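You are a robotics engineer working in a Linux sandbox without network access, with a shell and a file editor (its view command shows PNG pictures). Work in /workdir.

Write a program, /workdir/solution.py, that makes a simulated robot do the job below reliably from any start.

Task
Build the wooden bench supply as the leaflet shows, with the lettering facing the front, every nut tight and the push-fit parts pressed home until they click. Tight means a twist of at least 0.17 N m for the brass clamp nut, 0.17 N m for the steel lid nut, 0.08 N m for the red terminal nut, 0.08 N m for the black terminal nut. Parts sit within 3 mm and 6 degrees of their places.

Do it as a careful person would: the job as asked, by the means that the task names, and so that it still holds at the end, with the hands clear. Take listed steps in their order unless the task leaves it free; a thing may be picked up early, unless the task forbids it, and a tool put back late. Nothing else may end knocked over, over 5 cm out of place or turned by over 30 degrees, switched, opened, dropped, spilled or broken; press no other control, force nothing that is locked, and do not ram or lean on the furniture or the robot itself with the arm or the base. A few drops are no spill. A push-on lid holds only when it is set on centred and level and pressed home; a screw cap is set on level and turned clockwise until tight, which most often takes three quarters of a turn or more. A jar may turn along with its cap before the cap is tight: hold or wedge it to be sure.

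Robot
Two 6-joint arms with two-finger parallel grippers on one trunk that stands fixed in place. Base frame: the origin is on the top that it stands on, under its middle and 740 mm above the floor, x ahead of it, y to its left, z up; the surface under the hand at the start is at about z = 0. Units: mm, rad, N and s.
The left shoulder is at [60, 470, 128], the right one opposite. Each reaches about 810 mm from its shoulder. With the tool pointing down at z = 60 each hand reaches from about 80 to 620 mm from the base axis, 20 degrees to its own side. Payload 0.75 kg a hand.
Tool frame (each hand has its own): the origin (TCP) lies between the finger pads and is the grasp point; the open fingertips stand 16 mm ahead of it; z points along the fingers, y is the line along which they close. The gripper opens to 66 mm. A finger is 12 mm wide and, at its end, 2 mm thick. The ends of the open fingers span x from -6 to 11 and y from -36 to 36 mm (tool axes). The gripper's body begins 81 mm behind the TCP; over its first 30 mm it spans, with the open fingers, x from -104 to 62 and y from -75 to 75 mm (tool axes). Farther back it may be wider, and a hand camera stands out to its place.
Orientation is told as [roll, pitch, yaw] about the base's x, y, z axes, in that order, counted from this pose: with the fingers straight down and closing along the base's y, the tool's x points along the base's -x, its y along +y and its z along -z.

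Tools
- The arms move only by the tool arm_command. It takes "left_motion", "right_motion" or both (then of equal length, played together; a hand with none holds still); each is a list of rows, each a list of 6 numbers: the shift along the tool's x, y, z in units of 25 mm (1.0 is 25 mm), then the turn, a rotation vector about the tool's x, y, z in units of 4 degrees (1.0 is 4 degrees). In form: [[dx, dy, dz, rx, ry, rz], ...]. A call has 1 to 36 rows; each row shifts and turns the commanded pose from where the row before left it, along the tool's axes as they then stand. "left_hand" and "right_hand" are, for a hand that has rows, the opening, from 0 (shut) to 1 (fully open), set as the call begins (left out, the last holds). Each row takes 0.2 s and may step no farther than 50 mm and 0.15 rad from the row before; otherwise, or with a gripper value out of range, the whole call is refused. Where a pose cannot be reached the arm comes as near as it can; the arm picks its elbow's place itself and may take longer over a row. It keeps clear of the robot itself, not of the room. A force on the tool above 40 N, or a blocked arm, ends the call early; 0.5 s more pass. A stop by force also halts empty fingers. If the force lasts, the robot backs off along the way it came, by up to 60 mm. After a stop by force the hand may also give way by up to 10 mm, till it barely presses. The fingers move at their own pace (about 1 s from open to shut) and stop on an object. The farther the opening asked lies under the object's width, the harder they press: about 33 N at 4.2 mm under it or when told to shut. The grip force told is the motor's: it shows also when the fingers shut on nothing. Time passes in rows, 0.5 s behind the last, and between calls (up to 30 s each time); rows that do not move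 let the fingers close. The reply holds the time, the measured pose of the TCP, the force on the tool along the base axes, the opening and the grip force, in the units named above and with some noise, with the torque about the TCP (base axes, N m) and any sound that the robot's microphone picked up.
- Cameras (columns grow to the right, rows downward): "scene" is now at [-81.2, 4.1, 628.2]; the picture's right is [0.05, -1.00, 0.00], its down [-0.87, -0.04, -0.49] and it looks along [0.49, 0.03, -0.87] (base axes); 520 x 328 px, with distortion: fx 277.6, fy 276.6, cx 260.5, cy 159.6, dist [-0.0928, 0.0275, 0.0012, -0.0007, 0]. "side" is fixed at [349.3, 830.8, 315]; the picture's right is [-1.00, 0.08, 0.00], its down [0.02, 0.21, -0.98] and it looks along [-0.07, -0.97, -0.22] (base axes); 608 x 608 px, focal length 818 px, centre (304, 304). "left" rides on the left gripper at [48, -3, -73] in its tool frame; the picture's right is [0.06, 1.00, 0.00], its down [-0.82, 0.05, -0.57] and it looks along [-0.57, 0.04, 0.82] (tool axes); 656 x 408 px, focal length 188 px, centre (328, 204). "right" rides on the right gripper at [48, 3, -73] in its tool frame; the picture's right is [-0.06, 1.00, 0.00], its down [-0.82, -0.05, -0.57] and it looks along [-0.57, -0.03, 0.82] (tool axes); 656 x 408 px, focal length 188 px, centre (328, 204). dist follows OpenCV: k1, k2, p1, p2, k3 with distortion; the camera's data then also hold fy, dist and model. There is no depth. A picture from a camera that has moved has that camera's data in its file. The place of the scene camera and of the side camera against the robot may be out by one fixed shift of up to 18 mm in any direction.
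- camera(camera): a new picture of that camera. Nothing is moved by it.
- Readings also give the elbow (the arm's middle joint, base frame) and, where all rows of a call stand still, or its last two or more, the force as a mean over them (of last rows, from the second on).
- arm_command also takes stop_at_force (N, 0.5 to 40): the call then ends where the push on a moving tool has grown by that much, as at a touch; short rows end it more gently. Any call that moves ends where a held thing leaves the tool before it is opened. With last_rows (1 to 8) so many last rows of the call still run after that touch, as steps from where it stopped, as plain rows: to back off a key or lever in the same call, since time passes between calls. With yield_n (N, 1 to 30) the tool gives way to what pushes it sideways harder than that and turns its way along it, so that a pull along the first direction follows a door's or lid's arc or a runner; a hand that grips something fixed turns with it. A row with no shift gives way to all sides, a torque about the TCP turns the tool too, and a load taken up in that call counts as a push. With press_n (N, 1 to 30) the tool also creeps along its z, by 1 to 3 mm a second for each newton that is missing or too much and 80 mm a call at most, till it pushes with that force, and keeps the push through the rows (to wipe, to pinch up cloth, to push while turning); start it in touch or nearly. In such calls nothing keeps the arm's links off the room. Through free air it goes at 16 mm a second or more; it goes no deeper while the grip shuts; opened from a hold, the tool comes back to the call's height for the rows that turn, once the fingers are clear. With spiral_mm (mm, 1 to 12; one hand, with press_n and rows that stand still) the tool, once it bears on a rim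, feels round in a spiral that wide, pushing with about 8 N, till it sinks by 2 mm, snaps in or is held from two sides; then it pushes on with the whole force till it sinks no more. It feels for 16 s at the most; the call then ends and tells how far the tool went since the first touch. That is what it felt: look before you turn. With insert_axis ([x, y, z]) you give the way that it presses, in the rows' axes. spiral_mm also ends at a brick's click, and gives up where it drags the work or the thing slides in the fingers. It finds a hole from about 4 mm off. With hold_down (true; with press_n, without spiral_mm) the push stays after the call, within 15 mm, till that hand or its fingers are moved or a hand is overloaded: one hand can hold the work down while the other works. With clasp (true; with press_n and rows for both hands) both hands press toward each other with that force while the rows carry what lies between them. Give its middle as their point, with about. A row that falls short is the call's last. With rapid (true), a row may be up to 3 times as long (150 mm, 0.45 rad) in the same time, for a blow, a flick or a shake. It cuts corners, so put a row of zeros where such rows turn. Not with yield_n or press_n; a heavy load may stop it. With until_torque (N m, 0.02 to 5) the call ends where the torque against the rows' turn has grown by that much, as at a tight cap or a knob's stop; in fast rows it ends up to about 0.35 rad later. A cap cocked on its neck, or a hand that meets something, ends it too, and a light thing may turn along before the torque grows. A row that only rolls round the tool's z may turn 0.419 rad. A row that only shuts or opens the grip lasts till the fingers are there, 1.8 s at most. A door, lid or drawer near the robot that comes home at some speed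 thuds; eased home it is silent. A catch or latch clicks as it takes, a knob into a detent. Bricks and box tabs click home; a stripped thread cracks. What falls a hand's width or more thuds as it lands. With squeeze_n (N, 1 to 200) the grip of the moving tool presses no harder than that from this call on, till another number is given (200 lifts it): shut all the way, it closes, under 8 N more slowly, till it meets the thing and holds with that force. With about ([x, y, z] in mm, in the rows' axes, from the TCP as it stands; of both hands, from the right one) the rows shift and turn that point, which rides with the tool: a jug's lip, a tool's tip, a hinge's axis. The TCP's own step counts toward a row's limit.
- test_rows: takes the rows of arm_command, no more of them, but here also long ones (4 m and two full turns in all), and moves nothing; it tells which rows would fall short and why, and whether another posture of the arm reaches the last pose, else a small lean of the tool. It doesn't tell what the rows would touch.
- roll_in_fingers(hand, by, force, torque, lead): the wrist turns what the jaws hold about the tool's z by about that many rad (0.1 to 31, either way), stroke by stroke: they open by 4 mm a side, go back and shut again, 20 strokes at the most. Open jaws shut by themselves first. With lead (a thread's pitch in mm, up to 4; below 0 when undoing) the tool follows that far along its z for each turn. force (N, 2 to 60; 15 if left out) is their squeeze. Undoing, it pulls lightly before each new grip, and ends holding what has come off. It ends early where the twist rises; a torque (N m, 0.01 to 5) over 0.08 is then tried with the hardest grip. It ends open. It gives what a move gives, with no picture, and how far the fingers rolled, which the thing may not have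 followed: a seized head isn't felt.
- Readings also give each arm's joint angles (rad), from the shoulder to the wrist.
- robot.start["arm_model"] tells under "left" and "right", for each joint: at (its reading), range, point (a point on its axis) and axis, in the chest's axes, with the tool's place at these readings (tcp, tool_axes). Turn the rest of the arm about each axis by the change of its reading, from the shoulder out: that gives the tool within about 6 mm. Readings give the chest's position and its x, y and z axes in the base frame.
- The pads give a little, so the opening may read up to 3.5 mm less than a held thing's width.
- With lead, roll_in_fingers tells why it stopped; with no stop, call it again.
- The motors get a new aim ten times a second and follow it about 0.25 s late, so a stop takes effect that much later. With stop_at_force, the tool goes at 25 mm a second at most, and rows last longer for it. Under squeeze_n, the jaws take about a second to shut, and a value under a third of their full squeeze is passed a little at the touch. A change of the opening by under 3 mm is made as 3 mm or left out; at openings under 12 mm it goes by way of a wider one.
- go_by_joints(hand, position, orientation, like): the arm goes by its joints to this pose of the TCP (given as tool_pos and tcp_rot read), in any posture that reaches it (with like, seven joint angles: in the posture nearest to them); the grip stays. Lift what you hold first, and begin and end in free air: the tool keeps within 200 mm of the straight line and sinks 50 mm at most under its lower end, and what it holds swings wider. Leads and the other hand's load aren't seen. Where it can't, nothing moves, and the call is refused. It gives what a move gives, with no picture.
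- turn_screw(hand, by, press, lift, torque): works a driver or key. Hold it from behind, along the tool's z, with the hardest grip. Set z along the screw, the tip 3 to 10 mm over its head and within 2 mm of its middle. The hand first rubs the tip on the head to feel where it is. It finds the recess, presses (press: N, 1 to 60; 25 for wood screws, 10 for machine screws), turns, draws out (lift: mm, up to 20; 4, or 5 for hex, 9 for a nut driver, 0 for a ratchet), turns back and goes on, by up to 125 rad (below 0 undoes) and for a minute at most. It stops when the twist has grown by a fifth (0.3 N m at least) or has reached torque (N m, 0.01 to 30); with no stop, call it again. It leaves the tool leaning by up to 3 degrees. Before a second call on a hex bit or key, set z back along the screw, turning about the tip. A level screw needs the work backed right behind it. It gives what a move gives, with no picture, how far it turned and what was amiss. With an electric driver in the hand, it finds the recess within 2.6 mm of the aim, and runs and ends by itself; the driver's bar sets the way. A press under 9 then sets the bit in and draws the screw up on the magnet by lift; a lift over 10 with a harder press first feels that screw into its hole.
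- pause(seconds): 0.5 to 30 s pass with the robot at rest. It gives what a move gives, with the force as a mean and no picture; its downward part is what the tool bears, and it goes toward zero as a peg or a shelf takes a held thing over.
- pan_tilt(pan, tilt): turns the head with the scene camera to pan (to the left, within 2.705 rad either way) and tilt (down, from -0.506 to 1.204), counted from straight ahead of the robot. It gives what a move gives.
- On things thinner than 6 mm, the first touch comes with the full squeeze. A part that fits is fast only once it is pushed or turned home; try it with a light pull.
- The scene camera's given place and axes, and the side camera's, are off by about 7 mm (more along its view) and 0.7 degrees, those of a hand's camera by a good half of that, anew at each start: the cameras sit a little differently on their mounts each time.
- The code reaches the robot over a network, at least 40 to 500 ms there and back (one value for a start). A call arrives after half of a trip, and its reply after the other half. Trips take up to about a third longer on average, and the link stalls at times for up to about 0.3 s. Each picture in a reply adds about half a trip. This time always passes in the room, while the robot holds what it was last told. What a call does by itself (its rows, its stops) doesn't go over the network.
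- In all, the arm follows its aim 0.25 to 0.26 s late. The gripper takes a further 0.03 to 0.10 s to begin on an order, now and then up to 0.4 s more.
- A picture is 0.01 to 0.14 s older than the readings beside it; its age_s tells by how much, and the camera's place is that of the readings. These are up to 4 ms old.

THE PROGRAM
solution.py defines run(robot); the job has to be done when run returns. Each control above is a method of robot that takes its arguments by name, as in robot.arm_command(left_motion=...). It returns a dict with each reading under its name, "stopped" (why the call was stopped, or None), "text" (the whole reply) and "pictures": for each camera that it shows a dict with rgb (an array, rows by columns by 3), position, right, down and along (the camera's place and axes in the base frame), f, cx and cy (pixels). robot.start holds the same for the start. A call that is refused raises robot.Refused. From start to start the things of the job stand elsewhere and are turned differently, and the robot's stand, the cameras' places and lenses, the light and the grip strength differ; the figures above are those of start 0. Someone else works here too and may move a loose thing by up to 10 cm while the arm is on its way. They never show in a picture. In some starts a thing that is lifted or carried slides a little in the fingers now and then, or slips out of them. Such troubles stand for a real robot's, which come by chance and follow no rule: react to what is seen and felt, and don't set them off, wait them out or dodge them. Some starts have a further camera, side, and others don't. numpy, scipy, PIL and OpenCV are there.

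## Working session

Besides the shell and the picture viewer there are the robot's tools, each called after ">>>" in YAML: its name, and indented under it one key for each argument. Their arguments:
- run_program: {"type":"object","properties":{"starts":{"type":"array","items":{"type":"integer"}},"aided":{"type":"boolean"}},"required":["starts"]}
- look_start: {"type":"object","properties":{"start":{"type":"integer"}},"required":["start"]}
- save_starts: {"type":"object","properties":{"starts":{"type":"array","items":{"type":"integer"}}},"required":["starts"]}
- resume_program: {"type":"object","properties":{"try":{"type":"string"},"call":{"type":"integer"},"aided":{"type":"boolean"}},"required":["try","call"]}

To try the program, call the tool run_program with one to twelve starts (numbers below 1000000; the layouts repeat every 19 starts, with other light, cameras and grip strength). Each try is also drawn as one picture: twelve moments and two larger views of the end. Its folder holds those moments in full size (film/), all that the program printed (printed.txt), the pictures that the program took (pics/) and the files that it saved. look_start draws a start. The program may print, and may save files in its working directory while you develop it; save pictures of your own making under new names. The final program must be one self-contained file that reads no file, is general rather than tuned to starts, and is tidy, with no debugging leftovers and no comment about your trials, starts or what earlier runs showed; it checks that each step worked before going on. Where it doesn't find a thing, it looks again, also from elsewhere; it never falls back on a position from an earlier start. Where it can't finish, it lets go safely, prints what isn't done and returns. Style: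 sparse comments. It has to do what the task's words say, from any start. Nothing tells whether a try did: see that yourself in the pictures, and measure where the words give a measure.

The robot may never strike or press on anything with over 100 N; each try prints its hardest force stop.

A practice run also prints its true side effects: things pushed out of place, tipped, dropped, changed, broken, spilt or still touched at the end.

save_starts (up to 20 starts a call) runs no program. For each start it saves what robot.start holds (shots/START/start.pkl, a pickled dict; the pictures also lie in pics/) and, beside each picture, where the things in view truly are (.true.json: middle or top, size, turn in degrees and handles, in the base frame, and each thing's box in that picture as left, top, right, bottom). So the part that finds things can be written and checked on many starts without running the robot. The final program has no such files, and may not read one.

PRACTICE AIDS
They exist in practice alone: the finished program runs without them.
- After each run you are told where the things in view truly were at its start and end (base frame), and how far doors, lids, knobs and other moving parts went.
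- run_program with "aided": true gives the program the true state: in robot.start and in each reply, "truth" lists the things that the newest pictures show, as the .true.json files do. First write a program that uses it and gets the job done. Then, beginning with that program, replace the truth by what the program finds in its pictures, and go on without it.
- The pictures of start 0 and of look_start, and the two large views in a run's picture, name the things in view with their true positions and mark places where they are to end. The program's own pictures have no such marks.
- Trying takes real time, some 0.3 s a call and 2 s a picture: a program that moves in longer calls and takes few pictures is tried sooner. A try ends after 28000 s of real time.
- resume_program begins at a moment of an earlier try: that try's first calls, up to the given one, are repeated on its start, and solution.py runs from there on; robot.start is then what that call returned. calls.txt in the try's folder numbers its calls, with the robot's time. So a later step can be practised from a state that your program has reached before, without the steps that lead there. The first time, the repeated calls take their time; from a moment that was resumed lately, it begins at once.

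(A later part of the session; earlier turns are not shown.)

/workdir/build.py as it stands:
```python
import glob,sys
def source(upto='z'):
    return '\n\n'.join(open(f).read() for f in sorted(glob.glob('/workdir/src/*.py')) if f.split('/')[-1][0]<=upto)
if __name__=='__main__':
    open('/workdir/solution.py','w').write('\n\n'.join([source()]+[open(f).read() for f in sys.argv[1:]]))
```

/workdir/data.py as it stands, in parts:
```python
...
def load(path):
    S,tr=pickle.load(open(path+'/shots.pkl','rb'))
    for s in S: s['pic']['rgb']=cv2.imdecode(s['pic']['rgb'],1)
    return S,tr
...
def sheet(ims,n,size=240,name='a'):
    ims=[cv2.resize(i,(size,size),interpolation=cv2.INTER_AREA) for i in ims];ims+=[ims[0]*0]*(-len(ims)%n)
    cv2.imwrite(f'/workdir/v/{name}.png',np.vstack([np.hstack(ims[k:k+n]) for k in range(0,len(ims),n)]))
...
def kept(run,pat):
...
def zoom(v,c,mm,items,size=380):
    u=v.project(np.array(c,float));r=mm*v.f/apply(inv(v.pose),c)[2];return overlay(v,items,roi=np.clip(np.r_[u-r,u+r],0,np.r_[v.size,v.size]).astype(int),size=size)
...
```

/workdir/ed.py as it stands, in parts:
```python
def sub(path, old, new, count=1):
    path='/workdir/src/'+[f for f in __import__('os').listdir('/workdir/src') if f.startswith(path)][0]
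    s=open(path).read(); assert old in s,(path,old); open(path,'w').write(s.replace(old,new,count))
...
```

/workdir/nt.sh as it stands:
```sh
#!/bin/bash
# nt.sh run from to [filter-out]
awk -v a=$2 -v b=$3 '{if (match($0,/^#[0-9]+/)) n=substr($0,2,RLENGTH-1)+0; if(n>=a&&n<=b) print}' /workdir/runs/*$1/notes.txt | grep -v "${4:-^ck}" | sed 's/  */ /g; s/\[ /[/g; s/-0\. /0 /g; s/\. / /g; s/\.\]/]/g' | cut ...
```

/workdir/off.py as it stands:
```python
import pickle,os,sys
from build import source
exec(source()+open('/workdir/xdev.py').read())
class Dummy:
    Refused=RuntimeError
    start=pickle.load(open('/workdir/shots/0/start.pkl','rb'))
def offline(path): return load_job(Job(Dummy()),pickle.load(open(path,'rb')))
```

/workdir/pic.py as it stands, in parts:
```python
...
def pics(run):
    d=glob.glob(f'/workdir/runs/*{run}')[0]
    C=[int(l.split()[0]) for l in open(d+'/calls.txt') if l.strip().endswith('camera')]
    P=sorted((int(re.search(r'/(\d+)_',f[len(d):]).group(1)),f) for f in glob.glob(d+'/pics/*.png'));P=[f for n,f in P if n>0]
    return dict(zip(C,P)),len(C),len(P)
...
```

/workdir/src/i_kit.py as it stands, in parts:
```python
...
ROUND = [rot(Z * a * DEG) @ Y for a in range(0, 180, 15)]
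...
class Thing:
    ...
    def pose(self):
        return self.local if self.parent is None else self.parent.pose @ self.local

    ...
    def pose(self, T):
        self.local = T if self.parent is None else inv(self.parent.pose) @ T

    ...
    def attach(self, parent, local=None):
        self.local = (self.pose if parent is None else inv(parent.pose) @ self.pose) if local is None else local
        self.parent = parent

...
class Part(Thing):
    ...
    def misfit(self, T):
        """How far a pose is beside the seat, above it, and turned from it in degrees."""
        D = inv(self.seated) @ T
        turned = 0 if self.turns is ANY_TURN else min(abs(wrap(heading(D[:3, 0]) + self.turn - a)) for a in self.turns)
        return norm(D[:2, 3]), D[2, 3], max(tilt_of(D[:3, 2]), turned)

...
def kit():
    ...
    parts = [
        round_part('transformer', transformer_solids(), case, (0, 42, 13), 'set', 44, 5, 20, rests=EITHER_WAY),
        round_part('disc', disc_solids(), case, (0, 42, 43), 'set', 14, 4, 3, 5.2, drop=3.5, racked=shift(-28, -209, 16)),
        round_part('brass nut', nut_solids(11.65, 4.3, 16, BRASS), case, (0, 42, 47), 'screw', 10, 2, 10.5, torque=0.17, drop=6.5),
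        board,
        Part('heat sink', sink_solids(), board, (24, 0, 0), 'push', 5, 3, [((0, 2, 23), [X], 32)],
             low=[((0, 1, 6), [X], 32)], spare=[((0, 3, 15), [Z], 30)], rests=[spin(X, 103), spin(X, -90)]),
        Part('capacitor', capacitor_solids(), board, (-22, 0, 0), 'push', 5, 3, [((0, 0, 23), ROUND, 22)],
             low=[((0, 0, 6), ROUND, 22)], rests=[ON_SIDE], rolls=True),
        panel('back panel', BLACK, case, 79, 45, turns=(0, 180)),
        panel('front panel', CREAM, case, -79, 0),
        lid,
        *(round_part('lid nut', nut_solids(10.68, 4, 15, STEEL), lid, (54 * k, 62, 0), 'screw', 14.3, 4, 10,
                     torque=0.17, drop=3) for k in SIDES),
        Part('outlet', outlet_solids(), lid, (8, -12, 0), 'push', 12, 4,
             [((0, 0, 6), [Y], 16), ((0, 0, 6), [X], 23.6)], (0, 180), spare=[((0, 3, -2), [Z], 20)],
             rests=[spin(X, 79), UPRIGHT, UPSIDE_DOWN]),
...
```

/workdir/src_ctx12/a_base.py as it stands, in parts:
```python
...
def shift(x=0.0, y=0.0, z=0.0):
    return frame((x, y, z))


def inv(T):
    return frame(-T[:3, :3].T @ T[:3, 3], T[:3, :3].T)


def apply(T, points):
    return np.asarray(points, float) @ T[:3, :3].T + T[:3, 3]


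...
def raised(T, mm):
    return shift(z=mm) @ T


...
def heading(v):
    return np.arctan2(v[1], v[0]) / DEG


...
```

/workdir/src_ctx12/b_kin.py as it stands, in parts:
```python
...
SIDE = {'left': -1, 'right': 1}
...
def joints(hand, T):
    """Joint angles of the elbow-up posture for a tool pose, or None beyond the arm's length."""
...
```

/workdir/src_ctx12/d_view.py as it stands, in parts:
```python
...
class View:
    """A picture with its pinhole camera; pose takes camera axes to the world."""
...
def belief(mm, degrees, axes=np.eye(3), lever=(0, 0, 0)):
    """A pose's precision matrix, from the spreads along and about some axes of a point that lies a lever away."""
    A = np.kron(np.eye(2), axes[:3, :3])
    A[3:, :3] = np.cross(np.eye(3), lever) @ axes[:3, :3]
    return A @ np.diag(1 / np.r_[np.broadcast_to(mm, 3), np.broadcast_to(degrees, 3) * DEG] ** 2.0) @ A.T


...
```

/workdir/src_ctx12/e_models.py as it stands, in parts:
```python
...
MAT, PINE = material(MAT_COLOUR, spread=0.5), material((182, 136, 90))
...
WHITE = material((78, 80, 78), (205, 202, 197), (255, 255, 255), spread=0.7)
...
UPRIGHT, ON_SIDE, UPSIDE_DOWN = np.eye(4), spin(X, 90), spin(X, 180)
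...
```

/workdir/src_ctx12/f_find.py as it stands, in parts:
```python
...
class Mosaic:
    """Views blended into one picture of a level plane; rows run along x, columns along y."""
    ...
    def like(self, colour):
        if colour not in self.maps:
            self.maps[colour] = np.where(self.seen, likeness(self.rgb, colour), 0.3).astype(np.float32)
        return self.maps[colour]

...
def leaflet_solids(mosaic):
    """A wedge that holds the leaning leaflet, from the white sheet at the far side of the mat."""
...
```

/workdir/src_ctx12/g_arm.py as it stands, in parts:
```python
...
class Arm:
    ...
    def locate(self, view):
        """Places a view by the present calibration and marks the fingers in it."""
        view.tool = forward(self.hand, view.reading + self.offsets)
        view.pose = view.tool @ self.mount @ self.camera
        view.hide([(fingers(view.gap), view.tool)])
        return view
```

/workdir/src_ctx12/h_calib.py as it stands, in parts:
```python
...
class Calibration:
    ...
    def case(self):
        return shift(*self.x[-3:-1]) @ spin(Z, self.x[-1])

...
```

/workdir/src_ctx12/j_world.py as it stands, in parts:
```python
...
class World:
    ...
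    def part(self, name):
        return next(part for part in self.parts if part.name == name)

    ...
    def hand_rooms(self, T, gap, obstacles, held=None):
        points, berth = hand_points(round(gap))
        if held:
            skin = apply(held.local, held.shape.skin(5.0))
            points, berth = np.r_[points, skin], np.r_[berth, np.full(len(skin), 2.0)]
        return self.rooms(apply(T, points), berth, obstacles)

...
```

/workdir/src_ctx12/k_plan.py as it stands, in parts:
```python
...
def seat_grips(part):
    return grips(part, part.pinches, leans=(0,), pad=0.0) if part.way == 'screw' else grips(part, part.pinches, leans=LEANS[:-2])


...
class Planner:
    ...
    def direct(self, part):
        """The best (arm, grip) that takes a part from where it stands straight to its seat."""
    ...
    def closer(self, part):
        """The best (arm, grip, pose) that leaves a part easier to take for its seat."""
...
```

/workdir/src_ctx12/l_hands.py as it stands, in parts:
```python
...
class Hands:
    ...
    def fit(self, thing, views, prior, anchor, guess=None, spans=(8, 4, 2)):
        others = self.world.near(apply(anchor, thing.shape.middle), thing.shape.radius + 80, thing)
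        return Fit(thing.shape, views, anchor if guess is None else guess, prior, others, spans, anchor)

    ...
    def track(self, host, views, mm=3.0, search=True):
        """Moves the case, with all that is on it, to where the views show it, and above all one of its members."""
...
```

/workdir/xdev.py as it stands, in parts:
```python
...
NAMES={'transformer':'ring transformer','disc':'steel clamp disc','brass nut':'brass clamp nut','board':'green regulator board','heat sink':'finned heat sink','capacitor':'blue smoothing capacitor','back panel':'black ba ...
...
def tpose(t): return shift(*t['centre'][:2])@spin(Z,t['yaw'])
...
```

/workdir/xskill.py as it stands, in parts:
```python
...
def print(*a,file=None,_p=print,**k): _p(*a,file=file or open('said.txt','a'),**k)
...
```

```bash
cd /workdir; cat data.py dall.sh det.py | cut -c1-260; sed -n 1,45p src/d_view.py
```

```text
import os
from dev import *
def rpose(r,h): return frame(r[h+'_tool_pos'],Rotation.from_euler('xyz',r[h+'_tcp_rot']).as_matrix()@DOWN)
def load(path):
    S,tr=pickle.load(open(path+'/shots.pkl','rb'))
    for s in S: s['pic']['rgb']=cv2.imdecode(s['pic']['rgb'],1)
    return S,tr
def tpose(t): return shift(*t['centre'][:2])@spin(Z,t['yaw'])
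def mask(v,T,gap):
    uv=np.mgrid[2:408:4,2:656:4][::-1].reshape(2,-1).T
    hit=cast_all(v,[(fingers(gap),T)],uv)[3].reshape(102,164)>=0
    v.blind=cv2.resize(cv2.dilate(hit.astype(np.uint8),np.ones((3,3))),(656,408),interpolation=cv2.INTER_NEAREST)
def balance(views):
    M=Mosaic(views,0,step=6);g=M.rgb[M.seen];g=g[(g[:,1]>g[:,0]*1.05)&(g[:,1]>g[:,2]*.97)&(g.min(1)>50)];return np.float32(MAT_COLOUR/np.median(g,0))
def views12(st):
    S,tr=load(f'runs/012_start{st}');C=pickle.load(open(f'v/cal{st}.pkl','rb'))[0];V=[]
    for s,c in zip(S[1:],C):
        if s['tag']=='gap': continue
        v=View(s['pic']);v.pose=c[2];v.hand=s['h'];mask(v,c[3],66);V.append(v)
    for h in SIDE:
        g=balance([v for v in V if v.hand==h])
        for v in V:
            if v.hand==h: v.balance(g)
    return V,tr
def crop(v,c,half,size=300):
    u=v.project(np.array(c,float));z=apply(inv(v.pose),c)[2];r=half*v.f/z
    M=np.array([[-size/2/r,0,size/2+u[0]*size/2/r],[0,-size/2/r,size/2+u[1]*size/2/r]])
    return np.clip(cv2.warpAffine(v.rgb,M,(size,size),flags=cv2.INTER_CUBIC),0,255).astype(np.uint8)[...,::-1].copy()
def nearest(V,c,n,r=20):
    V=[v for v in V if v.sees(v.project(np.array(c)+r*np.array([[0,0,0],[1,0,0],[-1,0,0],[0,1,0],[0,-1,0]]))).all()]
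    return sorted(V,key=lambda v:norm(v.pose[:3,3]-c))[:n]
def named(tr,n): return [t for t in tr if n in t['name']][0]
def rectify(v,T,x0,x1,y0,y1,z,s=8,grid=10):
    x,y=np.meshgrid(np.arange(x0,x1,1/s),np.arange(y1,y0,-1/s));uv=v.project(apply(T,np.dstack([x,y,x*0+z]))).astype(np.float32)
    im=np.clip(cv2.remap(v.rgb,uv,None,cv2.INTER_CUBIC),0,255).astype(np.uint8)[...,::-1].copy()
    if grid:
        for a in range(int(np.ceil(x0/grid))*grid,int(x1),grid):
            cv2.putText(im,str(a),(int((a-x0)*s)-8,10),0,.33,(0,255,255),1)
            for b in range(int(np.ceil(y0/grid))*grid,int(y1),grid): cv2.drawMarker(im,(int((a-x0)*s),int((y1-b)*s)),(0,255,255),0,4)
        for b in range(int(np.ceil(y0/grid))*grid,int(y1),grid): cv2.putText(im,str(b),(0,int((y1-b)*s)+3),0,.33,(0,255,255),1)
    return im
def unpack(d):
    v=View(dict(rgb=cv2.imdecode(d['png'],1),f=d['f'],cx=d['centre'][0]+.5,cy=d['centre'][1]+.5,position=d['pose'][:3,3],right=d['pose'][:3,0],down=d['pose'][:3,1],along=d['pose'][:3,2]),d['gains'])
    v.gains=d['gains'];v.tool,v.gap,v.tag,v.hand=d['tool'],d['gap'],d['tag'],d['h'];v.hide([(fingers(v.gap),v.tool)]);return v
def views(path,tag=None): return [unpack(d) for d in pickle.load(open(path+'/views.pkl','rb')) if tag is None or d['tag']==tag]
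def truth_of(st,name):
    return [x for x in json.load(open(f'/workdir/shots/{st}/pics/000_scene.true.json'))['things'] if name in x['name']]
def seeing(V,c,r,n):
    W=[v for v in V if v.sees(v.project(c+r*np.array([[0,0,0],[1,0,0],[-1,0,0],[0,1,0],[0,-1,0]]))).all()]
    return sorted(W,key=lambda v:norm(v.pose[:3,3]-c))[:n]
def sheet(ims,n,size=240,name='a'):
    ims=[cv2.resize(i,(size,size),interpolation=cv2.INTER_AREA) for i in ims];ims+=[ims[0]*0]*(-len(ims)%n)
    cv2.imwrite(f'/workdir/v/{name}.png',np.vstack([np.hstack(ims[k:k+n]) for k in range(0,len(ims),n)]))
def survey_data(st):
    if st<19:
        V,tr=views12(st);return V,tr,None
    p=glob.glob(f'runs/*_start{st}/views.pkl')[-1][:-10];V=views(p);C,_,tr=pickle.load(open(p+'/truth.pkl','rb'))
    G=[]
    for h in SIDE:
        W=[v for v in V if v.hand==h];g=white_balance(W)
        for v in W: v.balance(g)
        G.append(g*W[0].gains)
    if os.environ.get('G'): print(st,G)
    return V,tr,C
STS=[2,3,8,10,13,16,19,23,24,25,28,30,33]
def kept(run,pat):
    run=sorted(glob.glob('/workdir/runs/*'+run))[-1];out=[]
    for f in sorted(glob.glob(f'{run}/k/*{pat}*')):
        d=pickle.load(open(f,'rb'));d['views']=[unpack(v) for v in d['views']];W=World();d['file']=f.split('/')[-1][:-4]
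        for t,T,h in zip(W.things,d['poses'],d['held']):
            t.local=None if h else T
            if h: d['part'],d['pose']=t,T
        d['W']=W;out.append(d)
    return out
def zoom(v,c,mm,items,size=380):
    u=v.project(np.array(c,float));r=mm*v.f/apply(inv(v.pose),c)[2];return overlay(v,items,roi=np.clip(np.r_[u-r,u+r],0,np.r_[v.size,v.size]).astype(int),size=size)
MN='MAT PINE FOAM CREAM WOOD BLACK WHITE STEEL BRASS COPPER RED BLUE NAVY GREEN HOLE DISPLAY'.split()
def explain(F):
    for o in F.outlines:
        uv=o.view.project(apply(F.pose,o.points));A,B=o.view.sample(uv-1.5*o.across),o.view.sample(uv+1.5*o.across);key=[tuple(sorted(c)) for c in np.where(o.known,o.colours,-1)]
        for k in sorted(set(key)):
            i=np.array([x==k for x in key]);flip=o.colours[i,0]>o.colours[i,1];a=np.where(flip[:,None],B[i],A[i]);b=np.where(flip[:,None],A[i],B[i])
            if i.sum()>8: print('  ',[MN[c] if c>=0 else '?' for c in k],i.sum(),'support %.2f'%o.support[i].mean(),np.median(a,0).round(),'%.2f'%(likeness(a,k[0]).mean()),np.median(b,0).round(),'%.2f'%likeness(b,k[1]).mean())
cd /workdir; export OMP_NUM_THREADS=1 OPENBLAS_NUM_THREADS=1; (python3 det.py 2 3 8 10 13 16 19 > v/d1.txt 2>&1 & python3 det.py 23 24 25 28 30 33 > v/d2.txt 2>&1; wait); cat v/d1.txt v/d2.txt
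from data import *
import sys,types
exec(open('xdev.py').read())
np.set_printoptions(precision=2,suppress=True,linewidth=170)
def truth_world(tr):
    W=World();W.case.pose=tpose([t for t in tr if 'case' in t['name']][0]);from_truth(types.SimpleNamespace(world=W),tr);return W
def detect(st):
    V,tr,C=survey_data(st);TW=truth_world(tr);W=World();W.case.pose=TW.case.pose if C is None else C;t0=time.time()
    for v in V:
        if not hasattr(v,'tool'): v.tool,v.gap=v.pose@inv(frame((48,3 if v.hand=='right' else -3,-73),np.c_[[-.06*SIDE[v.hand],1,0],[-.82,-.05*SIDE[v.hand],-.57],[-.57,-.035*SIDE[v.hand],.82]])),66
    L=leaflet_solids(Mosaic(V,0));W.add_fixture('leaflet',L);F=Finder(W,V);F.find_all();o=[]
    for t in [W.rack]+W.parts:
        if t.local is not None: t.score=F.judge(t,t.pose)[0]
        if t.local is None: o.append(t.name.upper()+' MISSING');continue
        U=[u for u in TW.things if u.name==t.name and u.local is not None]
        if not U: o.append('%s %.2f@%d,%d'%(t.name[:3],t.score,*t.middle[:2]));continue
        u=min(U,key=lambda u:norm(u.middle-t.middle));d=norm(u.middle-t.middle);a=norm(rotvec(inv(u.pose)@t.pose))/DEG*(t.turns is not ANY_TURN)
        (d>11 or a>8 or t.score<.4 or t.name in('lid nut','knob')) and o.append('%s %.2f'%(t.name[:4],t.score)+(' !!%.0f/%.0f'%(d,a) if d>11 or a>8 else ''))
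    print(st,'leaf',L[0].low[[0,2],:2].ravel()[[0,1,3]],'wall',wall_distance(V),' '.join(o),'%.0fs'%(time.time()-t0),flush=True)
    return W,TW,V,F
if __name__=='__main__':
    for st in list(map(int,sys.argv[1:])) or STS: detect(st)
# ---------------------------------------------------------------- pictures and pose fitting

class View:
    """A picture with its pinhole camera; pose takes camera axes to the world."""

    def __init__(self, picture, gains=(1, 1, 1)):
        rgb = np.ascontiguousarray(picture['rgb'])
        self.f, self.centre = float(picture['f']), np.array([picture['cx'], picture['cy']], float) - 0.5
        if np.any(picture.get('dist', 0)):
            K = np.array([[self.f, 0, self.centre[0]], [0, picture.get('fy', self.f), self.centre[1]], [0, 0, 1]])
            square = K.copy()
            square[1, 1] = self.f
            rgb = cv2.undistort(rgb, K, np.array(picture['dist'], float), None, square)
        self.rgb = rgb
        self.balance(gains)
        u, _, vt = np.linalg.svd(np.c_[picture['right'], picture['down'], picture['along']])
        self.pose = frame(picture['position'], u @ vt)
        self.size = np.array(rgb.shape[1::-1])
        self.blind = np.zeros(rgb.shape[:2], np.uint8)

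    def balance(self, gains):
        """Scales the channels, but leaves white what is burnt out."""
        levels = np.arange(256)
        curves = [np.clip(np.maximum(levels * gain, 255 - 4 * (255 - levels)), 0, 255) for gain in gains]
        self.rgb = cv2.LUT(self.rgb, np.dstack(curves).round().astype(np.uint8))

    def pixels(self, points):
        """Pixels of points given in camera axes."""
        return points[..., :2] / np.maximum(points[..., 2:], 1e-3) * self.f + self.centre

    def project(self, points):
        return self.pixels(apply(inv(self.pose), points))

    def rays(self, uv):
        uv = np.asarray(uv, float)
        return np.concatenate([(uv - self.centre) / self.f, np.ones_like(uv[..., :1])], -1)

    def sample(self, uv):
        grid = np.float32(uv).reshape(len(uv), -1, 2)
        out = cv2.remap(self.rgb, grid, None, cv2.INTER_LINEAR, borderMode=cv2.BORDER_REPLICATE)
        return np.float32(out).reshape(*uv.shape[:-1], 3)

    def hide(self, things):
        coarse = np.mgrid[2:self.size[1]:4, 2:self.size[0]:4][::-1]
        hit = cast_all(self, things, coarse.reshape(2, -1).T)[3].reshape(coarse.shape[1:]) >= 0
```

```bash
cd /workdir; cat >> data.py <<'E'
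def run_views(run,lo,hi,ck='prep'):
    "the hand pictures of a run between two calls, placed by its calibration"
    from pic import pics
    import off
    d=glob.glob(f'/workdir/runs/*{run}')[0];j=off.offline(f'{d}/ck_{ck}.pkl');V=[]
    for n,f in pics(run)[0].items():
        h=f[:-4].split('_')[-1]
        if lo<=n<=hi and h in SIDE:
            c=json.load(open(f[:-4]+'.json'));c['rgb']=cv2.imread(f)[...,::-1];a=j.arms[h=='right'];v=off.View(c,a.gains);v.arm,v.gap,v.n=a,66,n
            v.reading=joints(h,v.pose@inv(a.camera));V.append(a.locate(v))
    return j,V
E
cat > t.py <<'E'
from data import *
ims=[]
for r in ('040_start126','040_start129','040_start125','040_start131'):
    j,V=run_views(r,1,100);M=Mosaic(V,0);
    white = np.uint8(M.like(WHITE) > np.maximum(M.like(MAT), 0.4))
    white[:int((440 - M.corner[0]) / M.step)] = 0
    white = cv2.morphologyEx(cv2.morphologyEx(white, cv2.MORPH_CLOSE, np.ones((5, 5))), cv2.MORPH_OPEN, np.ones((9, 9)))
    im=np.clip(M.rgb,0,255).astype(np.uint8)[...,::-1].copy();c,_=cv2.findContours(white,1,1);cv2.drawContours(im,c,-1,(0,0,255),1);ims.append(im[200:][::-1,::-1])
    print(r,len(V),leaflet_solids(M)[0].low[[0,2],:2].ravel())
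cv2.imwrite('v/a.png',np.vstack([np.hstack(ims[:2]),np.hstack(ims[2:])]))
E
python3 t.py
```

```text
040_start126 46 [ 580. -236.  780.  192.]
040_start129 46 [ 580. -248.  780.  186.]
040_start125 45 [ 486. -336.  686.   98.]
040_start131 46 [ 564. -238.  764.  166.]
```

View /workdir/v/a.png

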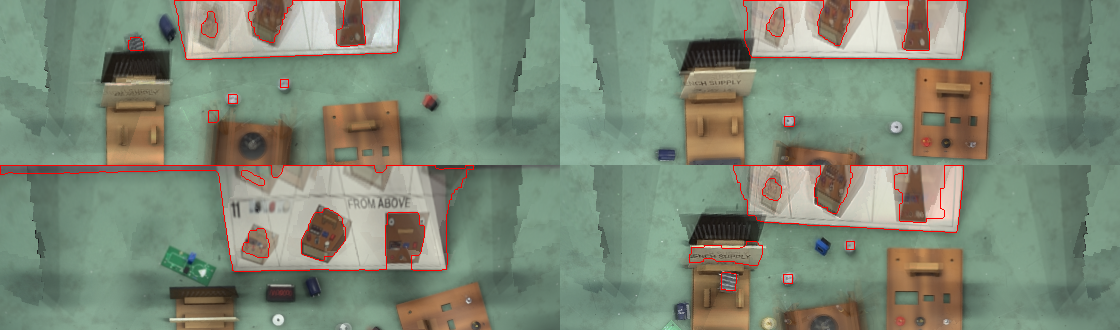

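```bash
cd /workdir; cat > t.py <<'E'
from ed import *
sub('i_kit',"low=[((0, 0, 6), ROUND, 22)], rests=[ON_SIDE], rolls=True),","low=[((0, 0, 6), ROUND, 22)], spare=[((0, 0, 13), [Z], 33.5)], rests=[ON_SIDE], rolls=True),")
E
python3 t.py; grep -n "def capacitor_solids" -A6 src/e_models.py; grep -n "def gripper_body" -A8 src/e_models.py;grep -n "def case_solids" -A14 src/e_models.py; cat > t.py <<'E'
from off import *
import json,glob,time
j=offline('runs/040_start126/ck_done3.pkl');W=j.world;P=j.planner
p=W.part('capacitor');t0=time.time();c,b=P.closer(p);print(c,b and (b[0].hand,(p.pose@b[1].pose)[:3,2].round(2),b[1].width,b[2][:3,3]),time.time()-t0)
j=offline('runs/040_start126/ck_done0.pkl');W=j.world;P=j.planner
d=pickle.load(open(glob.glob('runs/040_start126/k/0684*')[0],'rb'));T={t['name']:t for t in d['truth']};c=T[NAMES['case']];t=T[NAMES['disc']]
loc=apply(inv(tpose(c)),t['centre']);print(loc,t['tilt'],t['foot_top_z'])
p=W.part('disc');p.pose=W.case.pose@shift(*loc[:2],t['foot_top_z'][0]);print(P.direct(p),P.closer(p))
for g in seat_grips(p):
    T=p.pose@g.pose
    if g.cost<.8 and g.pose[1,1]>=0:
        r={t.name:round(min(W.hand_rooms(raised(T,z),g.opening,[(t.shape,t.pose)])[1:].min(initial=99) for z in (0,12,30,60)),1) for t in W.things if t.local is not None and t is not p}
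        if abs(g.cost-.7)<.01 and g.pose[2,2]<-.999:print(round(heading((inv(W.case.pose)@T)[:3,1])),{k:float(v) for k,v in r.items() if v<8},end='; ')
E
python3 t.py
```

```text
94:def capacitor_solids():
95-    a = np.linspace(-24, 24, 4) * DEG
96-    s = [rod(0, 0, 11, 0, 28.8, NAVY, n=24), rod(0, 0, 11, 28.8, 30, NAVY, top=10.3, n=24), decal(circle(0, 0, 8.28), 30, STEEL),
97-         prism(11.2 * np.c_[-np.cos(a), np.sin(a)], 1, 28.8, WHITE)]
98-    return s + [rod(5 * k, 0, 0.8, -5, 0, STEEL, n=8) for k in SIDES]
99-
100-
45:def gripper_body():
46-    s = [box(x, x + 11, -78, 78, -105, -79, BLACK) for x in range(-22, 22, 11)]
47-    s += [box(x, x + 14, -21, 21, -100, -72, BLACK) for x in range(22, 64, 14)]
48-    s += [box(x, x + 11, -35, 35, -140, -100, BLACK) for x in range(-110, 22, 11)]
49-    return Shape(s + [box(-25, 25, -30, 30, -215, -140, BLACK)])
50-
51-
52-def post(x, y, r, z0, z1, colour=STEEL, tip=1.0):
53-    return [rod(x, y, r, z0, z1 - 3 * tip, colour, n=12), rod(x, y, r, z1 - 3 * tip, z1, colour, top=r - tip, n=12)]
56:def case_solids():
57-    s = [box(-75, 75, -85, 85, 4, 12, WOOD), box(-60, 60, -70, 70, 0, 4, BLACK, weight=0), rod(0, 42, 27, 12, 13, BLACK, n=32),
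58-         rod(0, 42, 7, 13, 30, WHITE), rod(0, 42, 2.6, 30, 57, STEEL, n=12)]
59-    for k in SIDES:
60-        s += [box(70 * k, 75 * k, -85, 85, 12, 72, WOOD), box(66 * k, 70 * k, -77.2, 77.2, 12, 72, WOOD),
61-              rod(54 * k, 62, 3.6, 12, 70.5, BRASS, n=12), *post(54 * k, 62, 2.5, 70.5, 92.3)]
62-        s += [box(66 * k, 70 * k, 80.8 * j, 85 * j, 12, 72, WOOD) for j in SIDES]
63-        s += [rod(46 * k, y, 3.5, 12, 21, WHITE, n=12) for y in (-24, -48)] + [rod(46 * k, 12 * k - 36, 1.6, 21, 27, STEEL, n=8, weight=0)]
64-    return s
65-
66-
67-def lid_solids():
68-    s, x = [], -75
69-    for x0, x1, half in ((-58.1, -13.2, 13.1), (-2.1, 18.15, 6.1), (37.2, 50.5, 9.5)):
70-        s += [box(x, x0, -85, 85, -6, 0, WOOD), box(x0, x1, -85, -12 - half, -6, 0, WOOD), box(x0, x1, half - 12, 85, -6, 0, WOOD)]
8.60548008024299 ('left', array([ 0.3, -0.5, -0.8]), 33.5, array([163.8,  49.2,  11. ])) 1.218627691268921
[44.3  1.9 14. ] 0 [12.0, 16.0]
(inf, None) (inf, None)
90 {'case': -4.2, 'transformer': 1.4}; 105 {'case': -4.4, 'transformer': -4.9}; 120 {'case': -4.3, 'transformer': -8.4}; 135 {'case': -5.0, 'transformer': -7.2}; 150 {'case': -4.6, 'transformer': -8.3}; 165 {'case': -5.0, 'transformer': -7.2}; 180 {'case': -2.9, 'transformer': -2.0}; 15 {'case': -5.0, 'transformer': 4.7}; 30 {'case': -4.6}; 45 {'case': -5.0}; 60 {'case': -4.3}; 75 {'case': -4.4, 'transformer': 5.5}; 
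```

```bash
cd /workdir; for d in runs/03[3-9]_* runs/040_*; do [ -f $d/notes.txt ] && python3 - $d <<'E'
import sys,re
d=sys.argv[1];L=open(d+'/notes.txt').read().split('\n')
for i,l in enumerate(L):
    if 'TROUBLE' in l and 'slipped' in l and 'roll' not in L[i-1] and 'roll' not in L[i-2] and 'nut at' not in ' '.join(L[i-4:i]):
        nxt=next((x for x in L[i+1:] if x.startswith('==') or 'TROUBLE' in x),'')
        print(d[5:],re.sub(' +',' ',l)[:42].replace('TROUBLE the',''),'| prev',re.sub(' +',' ',L[i-1])[:34],'| next',re.sub(' +',' ',nxt)[:45])
E
done; ls -d runs/03[3-9]_* runs/040_* | wc -l
```

```text
034_start50 #1354  lid nut slipped out of t | prev #1353 hold 0.37 [ 0. -0. 0.1 -0.1  | next #1617 TROUBLE the lid nut could not be taken
036_start83 #428  heat sink slipped out of  | prev #427 fetch heat sink left True lea | next == #489 heat sink snap true 0 -0 -0 yaw -1 ti
038_start117 #283  disc slipped out of the f | prev ck held1 282 | next == #356 disc true -0 0 -0 yaw - tilt 0 138s f
038_start119 #524  capacitor slipped out of  | prev #523 track case 0.51 n954 [ 1.1 -1 | next #583 TROUBLE the capacitor was not found
038_start122 #154  disc slipped out of the f | prev ck held1 153 | next == #202 disc true -2 -0 -0 yaw - tilt 0 177s 
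038_start122 #691  lid nut slipped out of th | prev ck held9 690 | next == #845 lid nut true -0 -1 0 yaw - tilt 0 505
040_start126 #267  disc slipped out of the f | prev  seen [ 3.4 -1.1 11. -0.2 0.4 -0.3 | next #299 TROUBLE no grip was found for the disc
040_start128 #179  disc slipped out of the f | prev #171 measure disc True 0.62 [ 0.3  | next == #241 disc true -2 -1 -0 yaw - tilt 0 167s 
040_start130 #904  heat sink slipped out of  | prev #894 measure heat sink True 0.47 [ | next #966 TROUBLE the case was not seen where it h
040_start131 #1144  capacitor slipped out of | prev #1143 fetch capacitor left True le | next #1176 TROUBLE the right arm cannot reach [150
040_start131 #1256  capacitor slipped out of | prev ck held5 1254 | next #1314 TROUBLE the case was not seen where it 
040_start131 #1393  capacitor slipped out of | prev #1392 hold 0.22 [ 0.2 -0. -0.3 0.5 | next 
040_start132 #470  brass nut slipped out of  | prev  ! case moved [-6. -3. 6.] by call | next #527 TROUBLE the brass nut was not found
040_start138 #255  brass nut slipped out of  | prev ck held2 254 | next == #384 brass nut true 1 -0 -0 yaw - tilt 0 4
41
```

```bash
cd /workdir; cut -c1-110 runs/040_start129/sum.txt | tail -8 | head -5; ./nt.sh 040_start129 480 600 "^ck\|track\|close_in" | awk '/back panel/{f=1} f' | head -60
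```

```text
#800 back panel TROUBLE the case was not seen where it had been
#818 back panel TROUBLE the case was not seen where it had been
#869 front panel TROUBLE the case was not seen where it had been
#887 front panel TROUBLE the case was not seen where it had been
#915 front panel TROUBLE the case was not seen where it had been
#505 measure back panel True 0.67 [-0.3 0.8 0.5 0.2 -0.2 0.5]
#519 hold 0.69 [0 -0.1 0 0.2 0 -0.1] 1.8
#519 fetch back panel left True lean 1 [0.7 -0.1 -0.1 0.2 -0.1 -0.1]
#521 hold 0.56 [0 0 0 0 0 -0] 1.8
#523 hold 0.58 [0 0 0 0 0 -0] 1.8
#526 hold 0.67 [-1.4 -0.7 0 0.9 0.3 0.1] 1.8
#526 presented [0.5 -1.3 74.1 -1.1 -0.1 -0.4] true 0 1 74 yaw -180 tilt 0 h60
#531 dip 5.4 2 [0.3 -0.4 57.1] [-1 2 2] 
#532 dip 0.5 2.5 2.5 [0.2 -1.2 53.2] [1 -3 4] 
#533 hold 0.55 [0 0 0 -0.4 0 0.1] 1.8
#534 hold 0.66 [0.3 -0.5 -0.7 0.6 0.1 0.2] 1.8
 seen [0.1 -1.3 53.2 0.5 0.3 -0.2] true 0 0 53 yaw -180 tilt 2 h60
#536 dip 6.0 5 1.2 [0.1 -0.4 36.3] [-3 5 0] 
#538 dip 6.0 5 1.2 [0.4 -0.4 21.4] [0 2 1] 
#539 dip 5.4 2 0 [0.2 -0.4 18.8] [3 -4 7] 
#540 dip 2.8 4 0 [0.5 -0.2 17 ] [2 -1 4] 
#541 dip 1.0 5 1.2 [-0.2 -0.3 11.6] [-4 6 4] 
#542 hold 0.54 [0 0.9 0 -0.5 0 -0.8] 2.0
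#543 hold 0.46 [0.5 -0.3 0.2 0.4 0 0.1] 2.0
 seen [0 0.1 11.7 0.9 -0.3 0.5] true 0 0 12 yaw -180 tilt 1 h61
#543 lower done
#552 inspect 0.61 [-0.2 -0.6 11.2 0 0 0 ] true 0 0 11 yaw -180 tilt 1 h60
#559 dip 8.0 5 0 [394.7 31.3 94.5] [0 1 5] 
#560 dip 2.0 10 0 [394.8 30.9 87.7] [-4 4 6] 
#561 dip 0.0 13 1 [395.1 30.4 87.5] [0 1 19] 
#563 press done
#567 TROUBLE the back panel is not on its seat
#581 find done
#586 measure back panel True 0.55 [-0.7 1.4 0.5 0.2 0.5 -0.1]
 ! case moved [-2 2 1] by call 593
#594 hold 0.50 [0 -0.1 0 0.6 0 -0.7] 2.0
#594 fetch back panel left True lean 4 [-1.7 -0.1 -1.1 0.6 -0.5 -0.7]
 ! case moved [117 14 178] by call 595
 ! case moved [-3 7 1] by call 596
#597 hold 0.13 [0 0.1 0 -0.7 0 0.5] 2.6
 ! case moved [-125 281 -99] by call 598
```

```bash
cd /workdir; ./nt.sh 040_start139 622 850 "^ck\|track\|close_in" | head -90
```

```text
#622 inspect 0.63 [0.2 -0.2 -0.4 0.2 -0.1 0 ] true 0 -1 0 yaw -180 tilt 1 h60
== #622 back panel true 0 -1 0 yaw -180 tilt 1 h60 313s press1
#628 measure front panel True 0.79 [-2.1 -0.1 0.2 -0.5 0.3 -0.8]
#638 hold 0.50 [0 0.1 0 -0.8 0 0 ] 1.9
#638 fetch front panel left True lean 7 [-0.1 0.1 -0.8 -0.8 0.1 0 ]
#640 hold 0.54 [0 0 0 0 0 0] 1.9
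#642 hold 0.56 [0 0 0 0 0 0] 1.9
#645 hold 0.71 [-0.2 -0.5 0.2 0.8 -0.1 0 ] 1.9
#645 presented [-4.2 4.9 72.5 -0.3 0.8 0.6] true -3 5 72 yaw 1 tilt 1 h61
#655 dip 4.5 2 [0.3 0.5 57.2] [-3 8 1] 
#656 dip 0.5 2.5 2.5 [0.4 0.1 54.9] [4 -7 7] 
#657 hold 0.60 [0 -0.5 0 0.3 0 0.1] 1.9
#658 hold 0.70 [0.1 -0.2 0.1 0.4 0.2 0 ] 1.9
 seen [0 -0.5 54.9 -1.3 0 -0.2] true -0 1 55 yaw 0 tilt 1 h60
#660 dip 6.0 5 1.2 [-0.1 -1.3 44.3] [3 -6 8] 
#663 dip 6.0 5 1.2 [-0.5 -1.3 21.6] [1 -2 3] 
#664 dip 5.6 2 0 [-0.6 -1.4 21.3] [0 0 5] 
#665 dip 5.3 4 0 [-0.2 -1.4 20.9] [1 0 7] 
#666 dip 4.9 5 1.2 [-0.6 -1.1 14.3] [-1 5 3] 
#667 hold 0.56 [0 0.3 0 -0.7 0 -0.4] 1.9
#668 hold 0.46 [-0.1 -0.1 0.9 0.1 0.4 -0.1] 1.9
 seen [-0.5 -0.8 14.2 -0.9 0.6 0.2] true 0 -0 14 yaw 0 tilt 1 h61
#668 lower done
#678 inspect 0.76 [-0.5 -0.8 15.3 -1.1 0.4 0.2] true 0 -0 14 yaw 0 tilt 1 h61
#686 dip 8.0 5 0 [275.3 -30.4 99.9] [-1 -1 5] 
#687 dip 2.0 10 0 [275.4 -30 93.3] [-2 -3 5] 
#688 dip 2.0 13 1 [275.9 -29.8 87.7] [0 -2 15] 
#689 dip 0.0 18 0 [276.1 -29.6 87.7] [-4 -10 19] 
#691 press done
#695 TROUBLE the front panel is not on its seat
#709 find done
#714 inspect 0.87 [-0.2 0.3 0.2 0.4 0 -0.1] true -0 -1 -0 yaw 0 tilt 0 h60
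#722 hold 0.64 [0 0 0 -0.1 0 0 ] 1.9
#725 hold 0.68 [0 -0.2 -0.8 0.2 0 -0.1] 1.9
 seen [-0.5 0.1 0.9 -0.1 -0.1 -0.2] true -0 -1 -0 yaw 0 tilt 0 h60
#725 lower done
#735 inspect 0.71 [-0.1 -0.8 3 0 -0.1 -0.1] true -0 -1 -0 yaw 0 tilt 0 h60
#743 dip 8.0 5 0 [279.5 -34.9 89.1] [0 2 5] 
#744 dip 0.6 10 0 [279.7 -34.6 89.1] [-2 1 14] 
#745 dip 0.6 13 1 [280 -34.8 89 ] [-1 2 17] 
#747 press done
#751 inspect 0.72 [-0.5 -0.7 2.9 -0.3 0.1 0 ] true 0 -0 -0 yaw 0 tilt 0 h60
#756 inspect 0.71 [-0.3 -0.8 3 -0.2 0 0 ] true 0 -0 -0 yaw 0 tilt 0 h60
#762 dip 5.9 5 0 [281.6 -32 88.9] [-1 5 9] 
#763 dip 0.6 10 0 [281.5 -32.5 88.9] [-2 6 17] 
#764 dip 0.6 13 1 [281.4 -32.4 88.6] [1 -4 20] 
#765 dip 0.3 18 0 [281.5 -32.5 88.5] [0 0 28] 
#767 press done
#771 inspect 0.70 [-0.3 -0.8 3.3 -0.4 0 0 ] true 0 -0 -0 yaw 0 tilt 0 h60
#771 TROUBLE the front panel did not go home
#780 inspect 0.88 [-0.1 0.3 0.1 0 0.1 0 ] true 0 -0 -0 yaw 0 tilt 0 h60
#791 hold 0.66 [0 0 0 -0.1 0 0 ] 1.9
#794 hold 0.66 [0 -0.2 -0.8 0.2 0 -0.1] 1.9
 seen [-0.4 -0.2 1.2 0.2 0.1 -0.1] true 0 -0 -0 yaw 0 tilt 0 h60
#794 lower done
#804 inspect 0.70 [-0.3 -0.9 3.8 0.2 0.2 0 ] true 0 -0 -0 yaw 0 tilt 0 h60
#812 dip 6.3 5 0 [278.2 -35 88.8] [-5 10 5] 
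#813 dip 0.4 10 0 [278.5 -35.3 88.8] [-4 10 13] 
#814 dip 0.5 13 1 [278.5 -35.9 88.9] [-1 0 20] 
#816 press done
#820 inspect 0.70 [-0.1 -0.9 3.2 -0.4 -0.1 0 ] true 0 -0 -0 yaw 0 tilt 0 h60
#826 inspect 0.63 [0.4 -0.8 0.6 -1.2 -0.2 0.1] true 0 -0 -0 yaw 0 tilt 0 h60
#834 dip 3.6 5 0 [272.4 -33.8 87.3] [-2 -4 5] 
#835 dip 0.0 10 0 [272.6 -33.6 87.2] [-3 -6 11] 
#836 dip 0.0 13 1 [273 -33.4 87.5] [-2 -1 18] 
#837 dip 0.0 18 0 [273.1 -33.4 87.5] [-2 -4 23] 
#838 dip 0.0 23 0 [273.2 -33.2 87.5] [-6 -9 27] 
#840 press done
#844 inspect 0.63 [-0.1 -0.8 0.3 -0.9 -0.1 0.1] true 0 -0 -0 yaw 0 tilt 0 h60
== #844 front panel true 0 -0 -0 yaw 0 tilt 0 h60 532s press5 find1
#849 measure lid True 0.74 [-0.2 -0.3 -0.1 -0.1 -0.1 -0.1]
```

```bash
cd /workdir; cat > t.py <<'E'
from data import *
import off
ims=[]
for run,n,name,ck in (('040_start129',567,'back panel','held6'),('040_start139',695,'front panel','held7'),('040_start139',751,'front panel','held7'),('040_start138',140,'transformer','held0')):
    d=kept(run,'%04d_inspect'%n)[0];j=off.offline(f'runs/{run}/ck_{ck}.pkl');W=j.world;p=W.part(name)
    for t,T in zip(W.things,d['poses']):
        if t is W.case or t is p: t.attach(None,T)
    V=d['views'];j.track(W.case,V,2.0);prior = belief((1.5, 1.5, 3), (2, 2, 0.1 if p.turns is off.ANY_TURN else 2))
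    F=[j.fit(p,V,prior,raised(p.seated,z),spans=(6,3,2)) for z in {3,round(p.height),*range(0,int(p.entry),6)}]
    print(run,n,[(round(f.score,2),int(f.count),np.round(p.misfit(f.pose),1).tolist()) for f in sorted(F,key=lambda f:-f.score)[:5]])
    f=max(F,key=lambda f:f.score)
    ims+=[zoom(v,apply(p.seated,p.shape.middle),90,[(p.shape,f.pose)],330) for v in V[-2:]]
sheet(ims,4,330)
E
python3 t.py 2>&1 | tail -8
```

```text
040_start129 567 [(np.float64(0.56), 462, [4.7, 1.0, 4.0]), (np.float64(0.56), 461, [4.6, 1.0, 3.9]), (np.float64(0.55), 462, [4.5, 1.0, 3.8]), (np.float64(0.45), 438, [1.2, 0.7, 0.5]), (np.float64(0.43), 459, [1.5, 0.7, 0.7])]
040_start139 695 [(np.float64(0.65), 385, [4.6, 0.3, 4.4]), (np.float64(0.58), 349, [0.9, -0.1, 0.8]), (np.float64(0.58), 351, [0.9, -0.1, 0.7]), (np.float64(0.37), 447, [2.6, 8.2, 2.7]), (np.float64(0.36), 449, [2.6, 8.2, 2.7])]
040_start139 751 [(np.float64(0.72), 396, [0.9, 2.9, 0.3]), (np.float64(0.72), 397, [1.1, 2.7, 0.4]), (np.float64(0.71), 400, [0.8, 3.1, 0.3]), (np.float64(0.71), 399, [0.8, 3.2, 0.2]), (np.float64(0.49), 434, [1.8, 9.6, 0.4])]
040_start138 140 [(np.float64(0.22), 466, [5.1, 18.3, 1.7]), (np.float64(0.22), 465, [5.2, 18.2, 1.3]), (np.float64(0.17), 429, [5.6, 16.3, 3.1]), (np.float64(0.17), 434, [5.5, 16.3, 2.7]), (np.float64(0.1), 452, [4.0, 14.0, 2.9])]
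```

View /workdir/v/a.png

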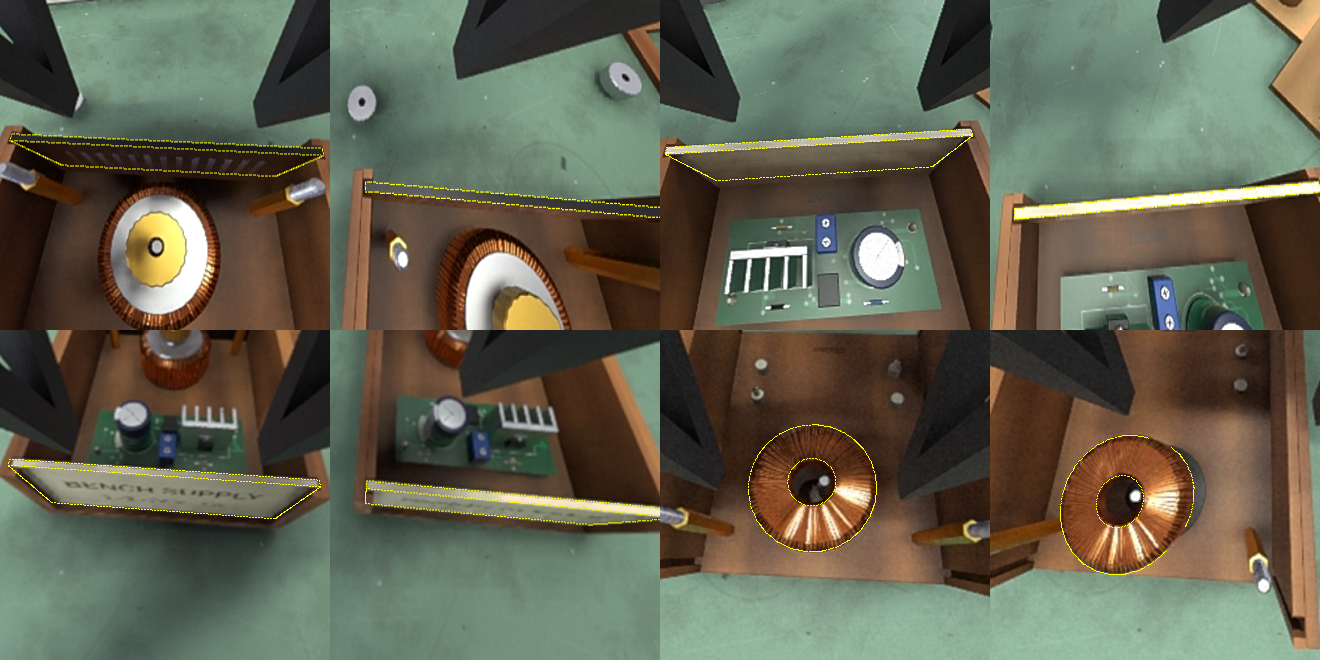

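```bash
cd /workdir; cut -c1-110 runs/040_start125/sum.txt | head -24; ./nt.sh 040_start125 900 1300 "^ck\|track" | awk '/measure back panel/{f=1} f' | head -64
```

```text
#137 transformer TROUBLE the transformer stood beside its place
#164 transformer TROUBLE the transformer stood beside its place
#227 transformer  true 1 0 -0 yaw - tilt 0 277s fetch2 probe3 put_down1
#266 disc  true 0 1 -0 yaw - tilt 0 80s
#373 brass nut  true 1 1 -0 yaw - tilt 0 343s stroke9
#373 board TROUBLE no grip was found for the board
#497 board  true -0 0 -1 yaw -1 tilt 0 306s find1 probe4 press2
#549 heat sink snap true -0 -0 -0 yaw -1 tilt 0 100s
#573 capacitor TROUBLE no grip was found for the capacitor
#824 capacitor snap true 0 1 -0 yaw -1 tilt 0 988s fetch2 put_down1 find1 probe18
#892 back panel TROUBLE the left arm cannot reach [259. -21. 115.]
#903 back panel TROUBLE the left arm cannot reach [256. -17. 133.]
#979 back panel TROUBLE the back panel was not found
#1037 back panel TROUBLE the back panel was not found
#1095 back panel TROUBLE the back panel was not found
#1153 back panel TROUBLE the back panel was not found
#1211 back panel TROUBLE the back panel was not found
#1272 front panel TROUBLE the front panel was not found
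#1330 front panel TROUBLE the front panel was not found
#1388 front panel TROUBLE the front panel was not found
#1446 front panel TROUBLE the front panel was not found
#1504 front panel TROUBLE the front panel was not found
#1562 front panel TROUBLE the front panel was not found
#1620 front panel TROUBLE the front panel was not found
#925 measure back panel False -0.01 [0 0 0 0 0 0]
#925 fetch back panel left False lean 0 
#979 TROUBLE the back panel was not found
#1037 TROUBLE the back panel was not found
#1095 TROUBLE the back panel was not found
#1153 TROUBLE the back panel was not found
#1211 TROUBLE the back panel was not found
#1272 TROUBLE the front panel was not found
```

```bash
cd /workdir; ./nt.sh 040_start125 825 925 "^ck\|track" | cut -c1-100 | head -64; ls runs/040_start125/o | awk -F_ '{n=$1+0} /back|plywood|case/' | tail -40 | tr '\n' ' '
```

```text
#829 measure back panel True 0.52 [1.9 -0.2 0.5 0.2 -0.5 -0.5]
#840 hold 0.57 [0 -0.3 0 -0.2 0 0.2] 1.9
#840 fetch back panel left True lean 1 [0.1 -0.3 -0.2 -0.2 -0.3 0.2]
#842 hold 0.42 [0 0 0 0.1 0 0 ] 1.9
#844 hold 0.36 [0 0.1 0 -0.1 0 0 ] 1.9
#847 hold 0.56 [0.6 1 -1.3 -1.2 -0.2 -0.3] 1.9
#847 presented [0.2 3 72.6 1.5 0.4 0.8] true 0 1 73 yaw 1 tilt 1 h61
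#856 close_in(8) [1.5 -1.1 62.9 -0.4 -0.9 0 ]
#857 dip 5.4 2 [1.4 -0.5 59 ] [-3 9 3] 
#858 dip 0.5 2.5 2.5 [1.2 0.8 57 ] [2 -4 7] 
#859 dip 2.0 5 0 [1.2 0.7 56.9] [-1 6 6] 
#860 hold 0.52 [0 -0.2 0 0.1 0 0.3] 1.9
#861 hold 0.59 [-0.8 0.6 -0.7 -0.7 -1.7 -0.1] 1.9
 seen [2.4 1.6 57.5 0.3 -1.9 -0.2] true 2 -0 58 yaw 0 tilt 2 h65
#862 dip 2.0 8 1.5 [2.3 1.3 55.7] [1 1 12] 
#863 hold 0.48 [0 -0.5 0 0.6 0 0.2] 1.9
#864 hold 0.55 [-1 0.6 -0.7 -0.9 -1.3 0 ] 1.9
 seen [3.1 1.4 56.2 0.3 -2.8 -0.6] true 2 -0 56 yaw -1 tilt 3 h67
#865 dip -5.0 [3.1 1.7 56.2] [6 -11 -3] 
 ! case moved [-4 1 3] by call 866
#872 close_in(7) [0.6 1.1 63 0.1 0 0 ]
#873 dip 5.5 2 [-0.4 0.9 56.8] [-4 8 3] 
#874 dip 0.5 2.5 2.5 [1.1 3.4 53.6] [2 -5 5] 
#875 hold 0.51 [0 0.3 0 0.1 0 -1 ] 1.9
#876 hold 0.57 [-8.3 0.2 1.3 -0.5 -4 0.3] 1.9
 seen [9.9 6.2 53.1 0.6 -5.9 0.5] true 7 4 53 yaw -1 tilt 7 h75
#877 dip -5.0 [7.4 6.8 55.3] [1 -1 -3] 
#883 close_in(6) [-1.1 0.5 62 -0.7 -0.3 -0.1]
#884 dip 4.5 2 [0.7 0.6 57.8] [0 -1 5] 
#885 dip 0.5 2.5 2.5 [1.7 -0.2 55.8] [0 1 5] 
#886 dip 2.0 5 0 [1.6 -0.3 55.6] [2 -5 12] 
#887 hold 0.44 [0 -0.2 0 0.6 0 0.3] 1.9
#888 hold 0.61 [-0.9 0.4 -1 -0.4 -2.6 0.1] 1.9
 seen [3.1 0.2 56.5 -0.9 -2.2 -0.7] true 2 -2 57 yaw -2 tilt 4 h66
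#889 dip 2.0 8 1.5 [0.6 -0.5 41.9] [-4 9 1] 
#890 hold 0.51 [0 0.1 0 0.2 0 -0.3] 1.9
#891 hold 0.59 [-3.9 0.3 -4.9 -0.6 -10.9 0.2] 1.9
 seen [5.8 -0.2 47.1 -0.2 -11.3 -0.5] true -0 -2 47 yaw -2 tilt 12 h86
#892 dip -5.0 [5.8 0 47.1] [4 -7 -4] 
#892 TROUBLE the left arm cannot reach [259 -21 115]
 ! case moved [2 1 3] by call 894
 ! case moved [-4 8 -1] by call 899
#900 hold 0.58 [0 0 0 0.1 0 0 ] 1.9
#903 hold 0.65 [4.3 0.4 -1.2 -0.1 -1.6 -0.4] 1.9
#903 presented [22.1 -4.1 93.7 -1.8 -17.9 -3.9] true 13 -6 93 yaw -4 tilt 18 h99
#903 TROUBLE the left arm cannot reach [256 -17 133]
#911 hold 0.58 [0 -0.1 0 -0.2 0 0.3] 1.9
#916 close_in(4) [-72.3 234.2 -18.5 1.1 2.4 -28 ]
#917 dip 5.0 2 [-72.5 234.5 -18.7] [-7 5 31] 
#920 put_down done
#925 measure back panel False -0.01 [0 0 0 0 0 0]
#925 fetch back panel left False lean 0 
086_case.png 088_case.png 090_case.png 097_case.png 099_case.png 112_case.png 114_case.png 163_back.png 164_back.png 165_back.png 166_case.png 167_back.png 168_case.png 169_back.png 170_back.png 171_case.png 172_back.png 173_back.png 174_case.png 175_back.png 176_back.png 177_case.png 178_back.png 179_back.png 180_case.png 181_back.png 182_back.png 183_case.png 184_back.png 185_back.png 186_case.png 187_back.png 188_back.png 189_back.png 194_case.png 196_case.png 198_case.png 199_case.png 204_case.png 218_case.png 
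```

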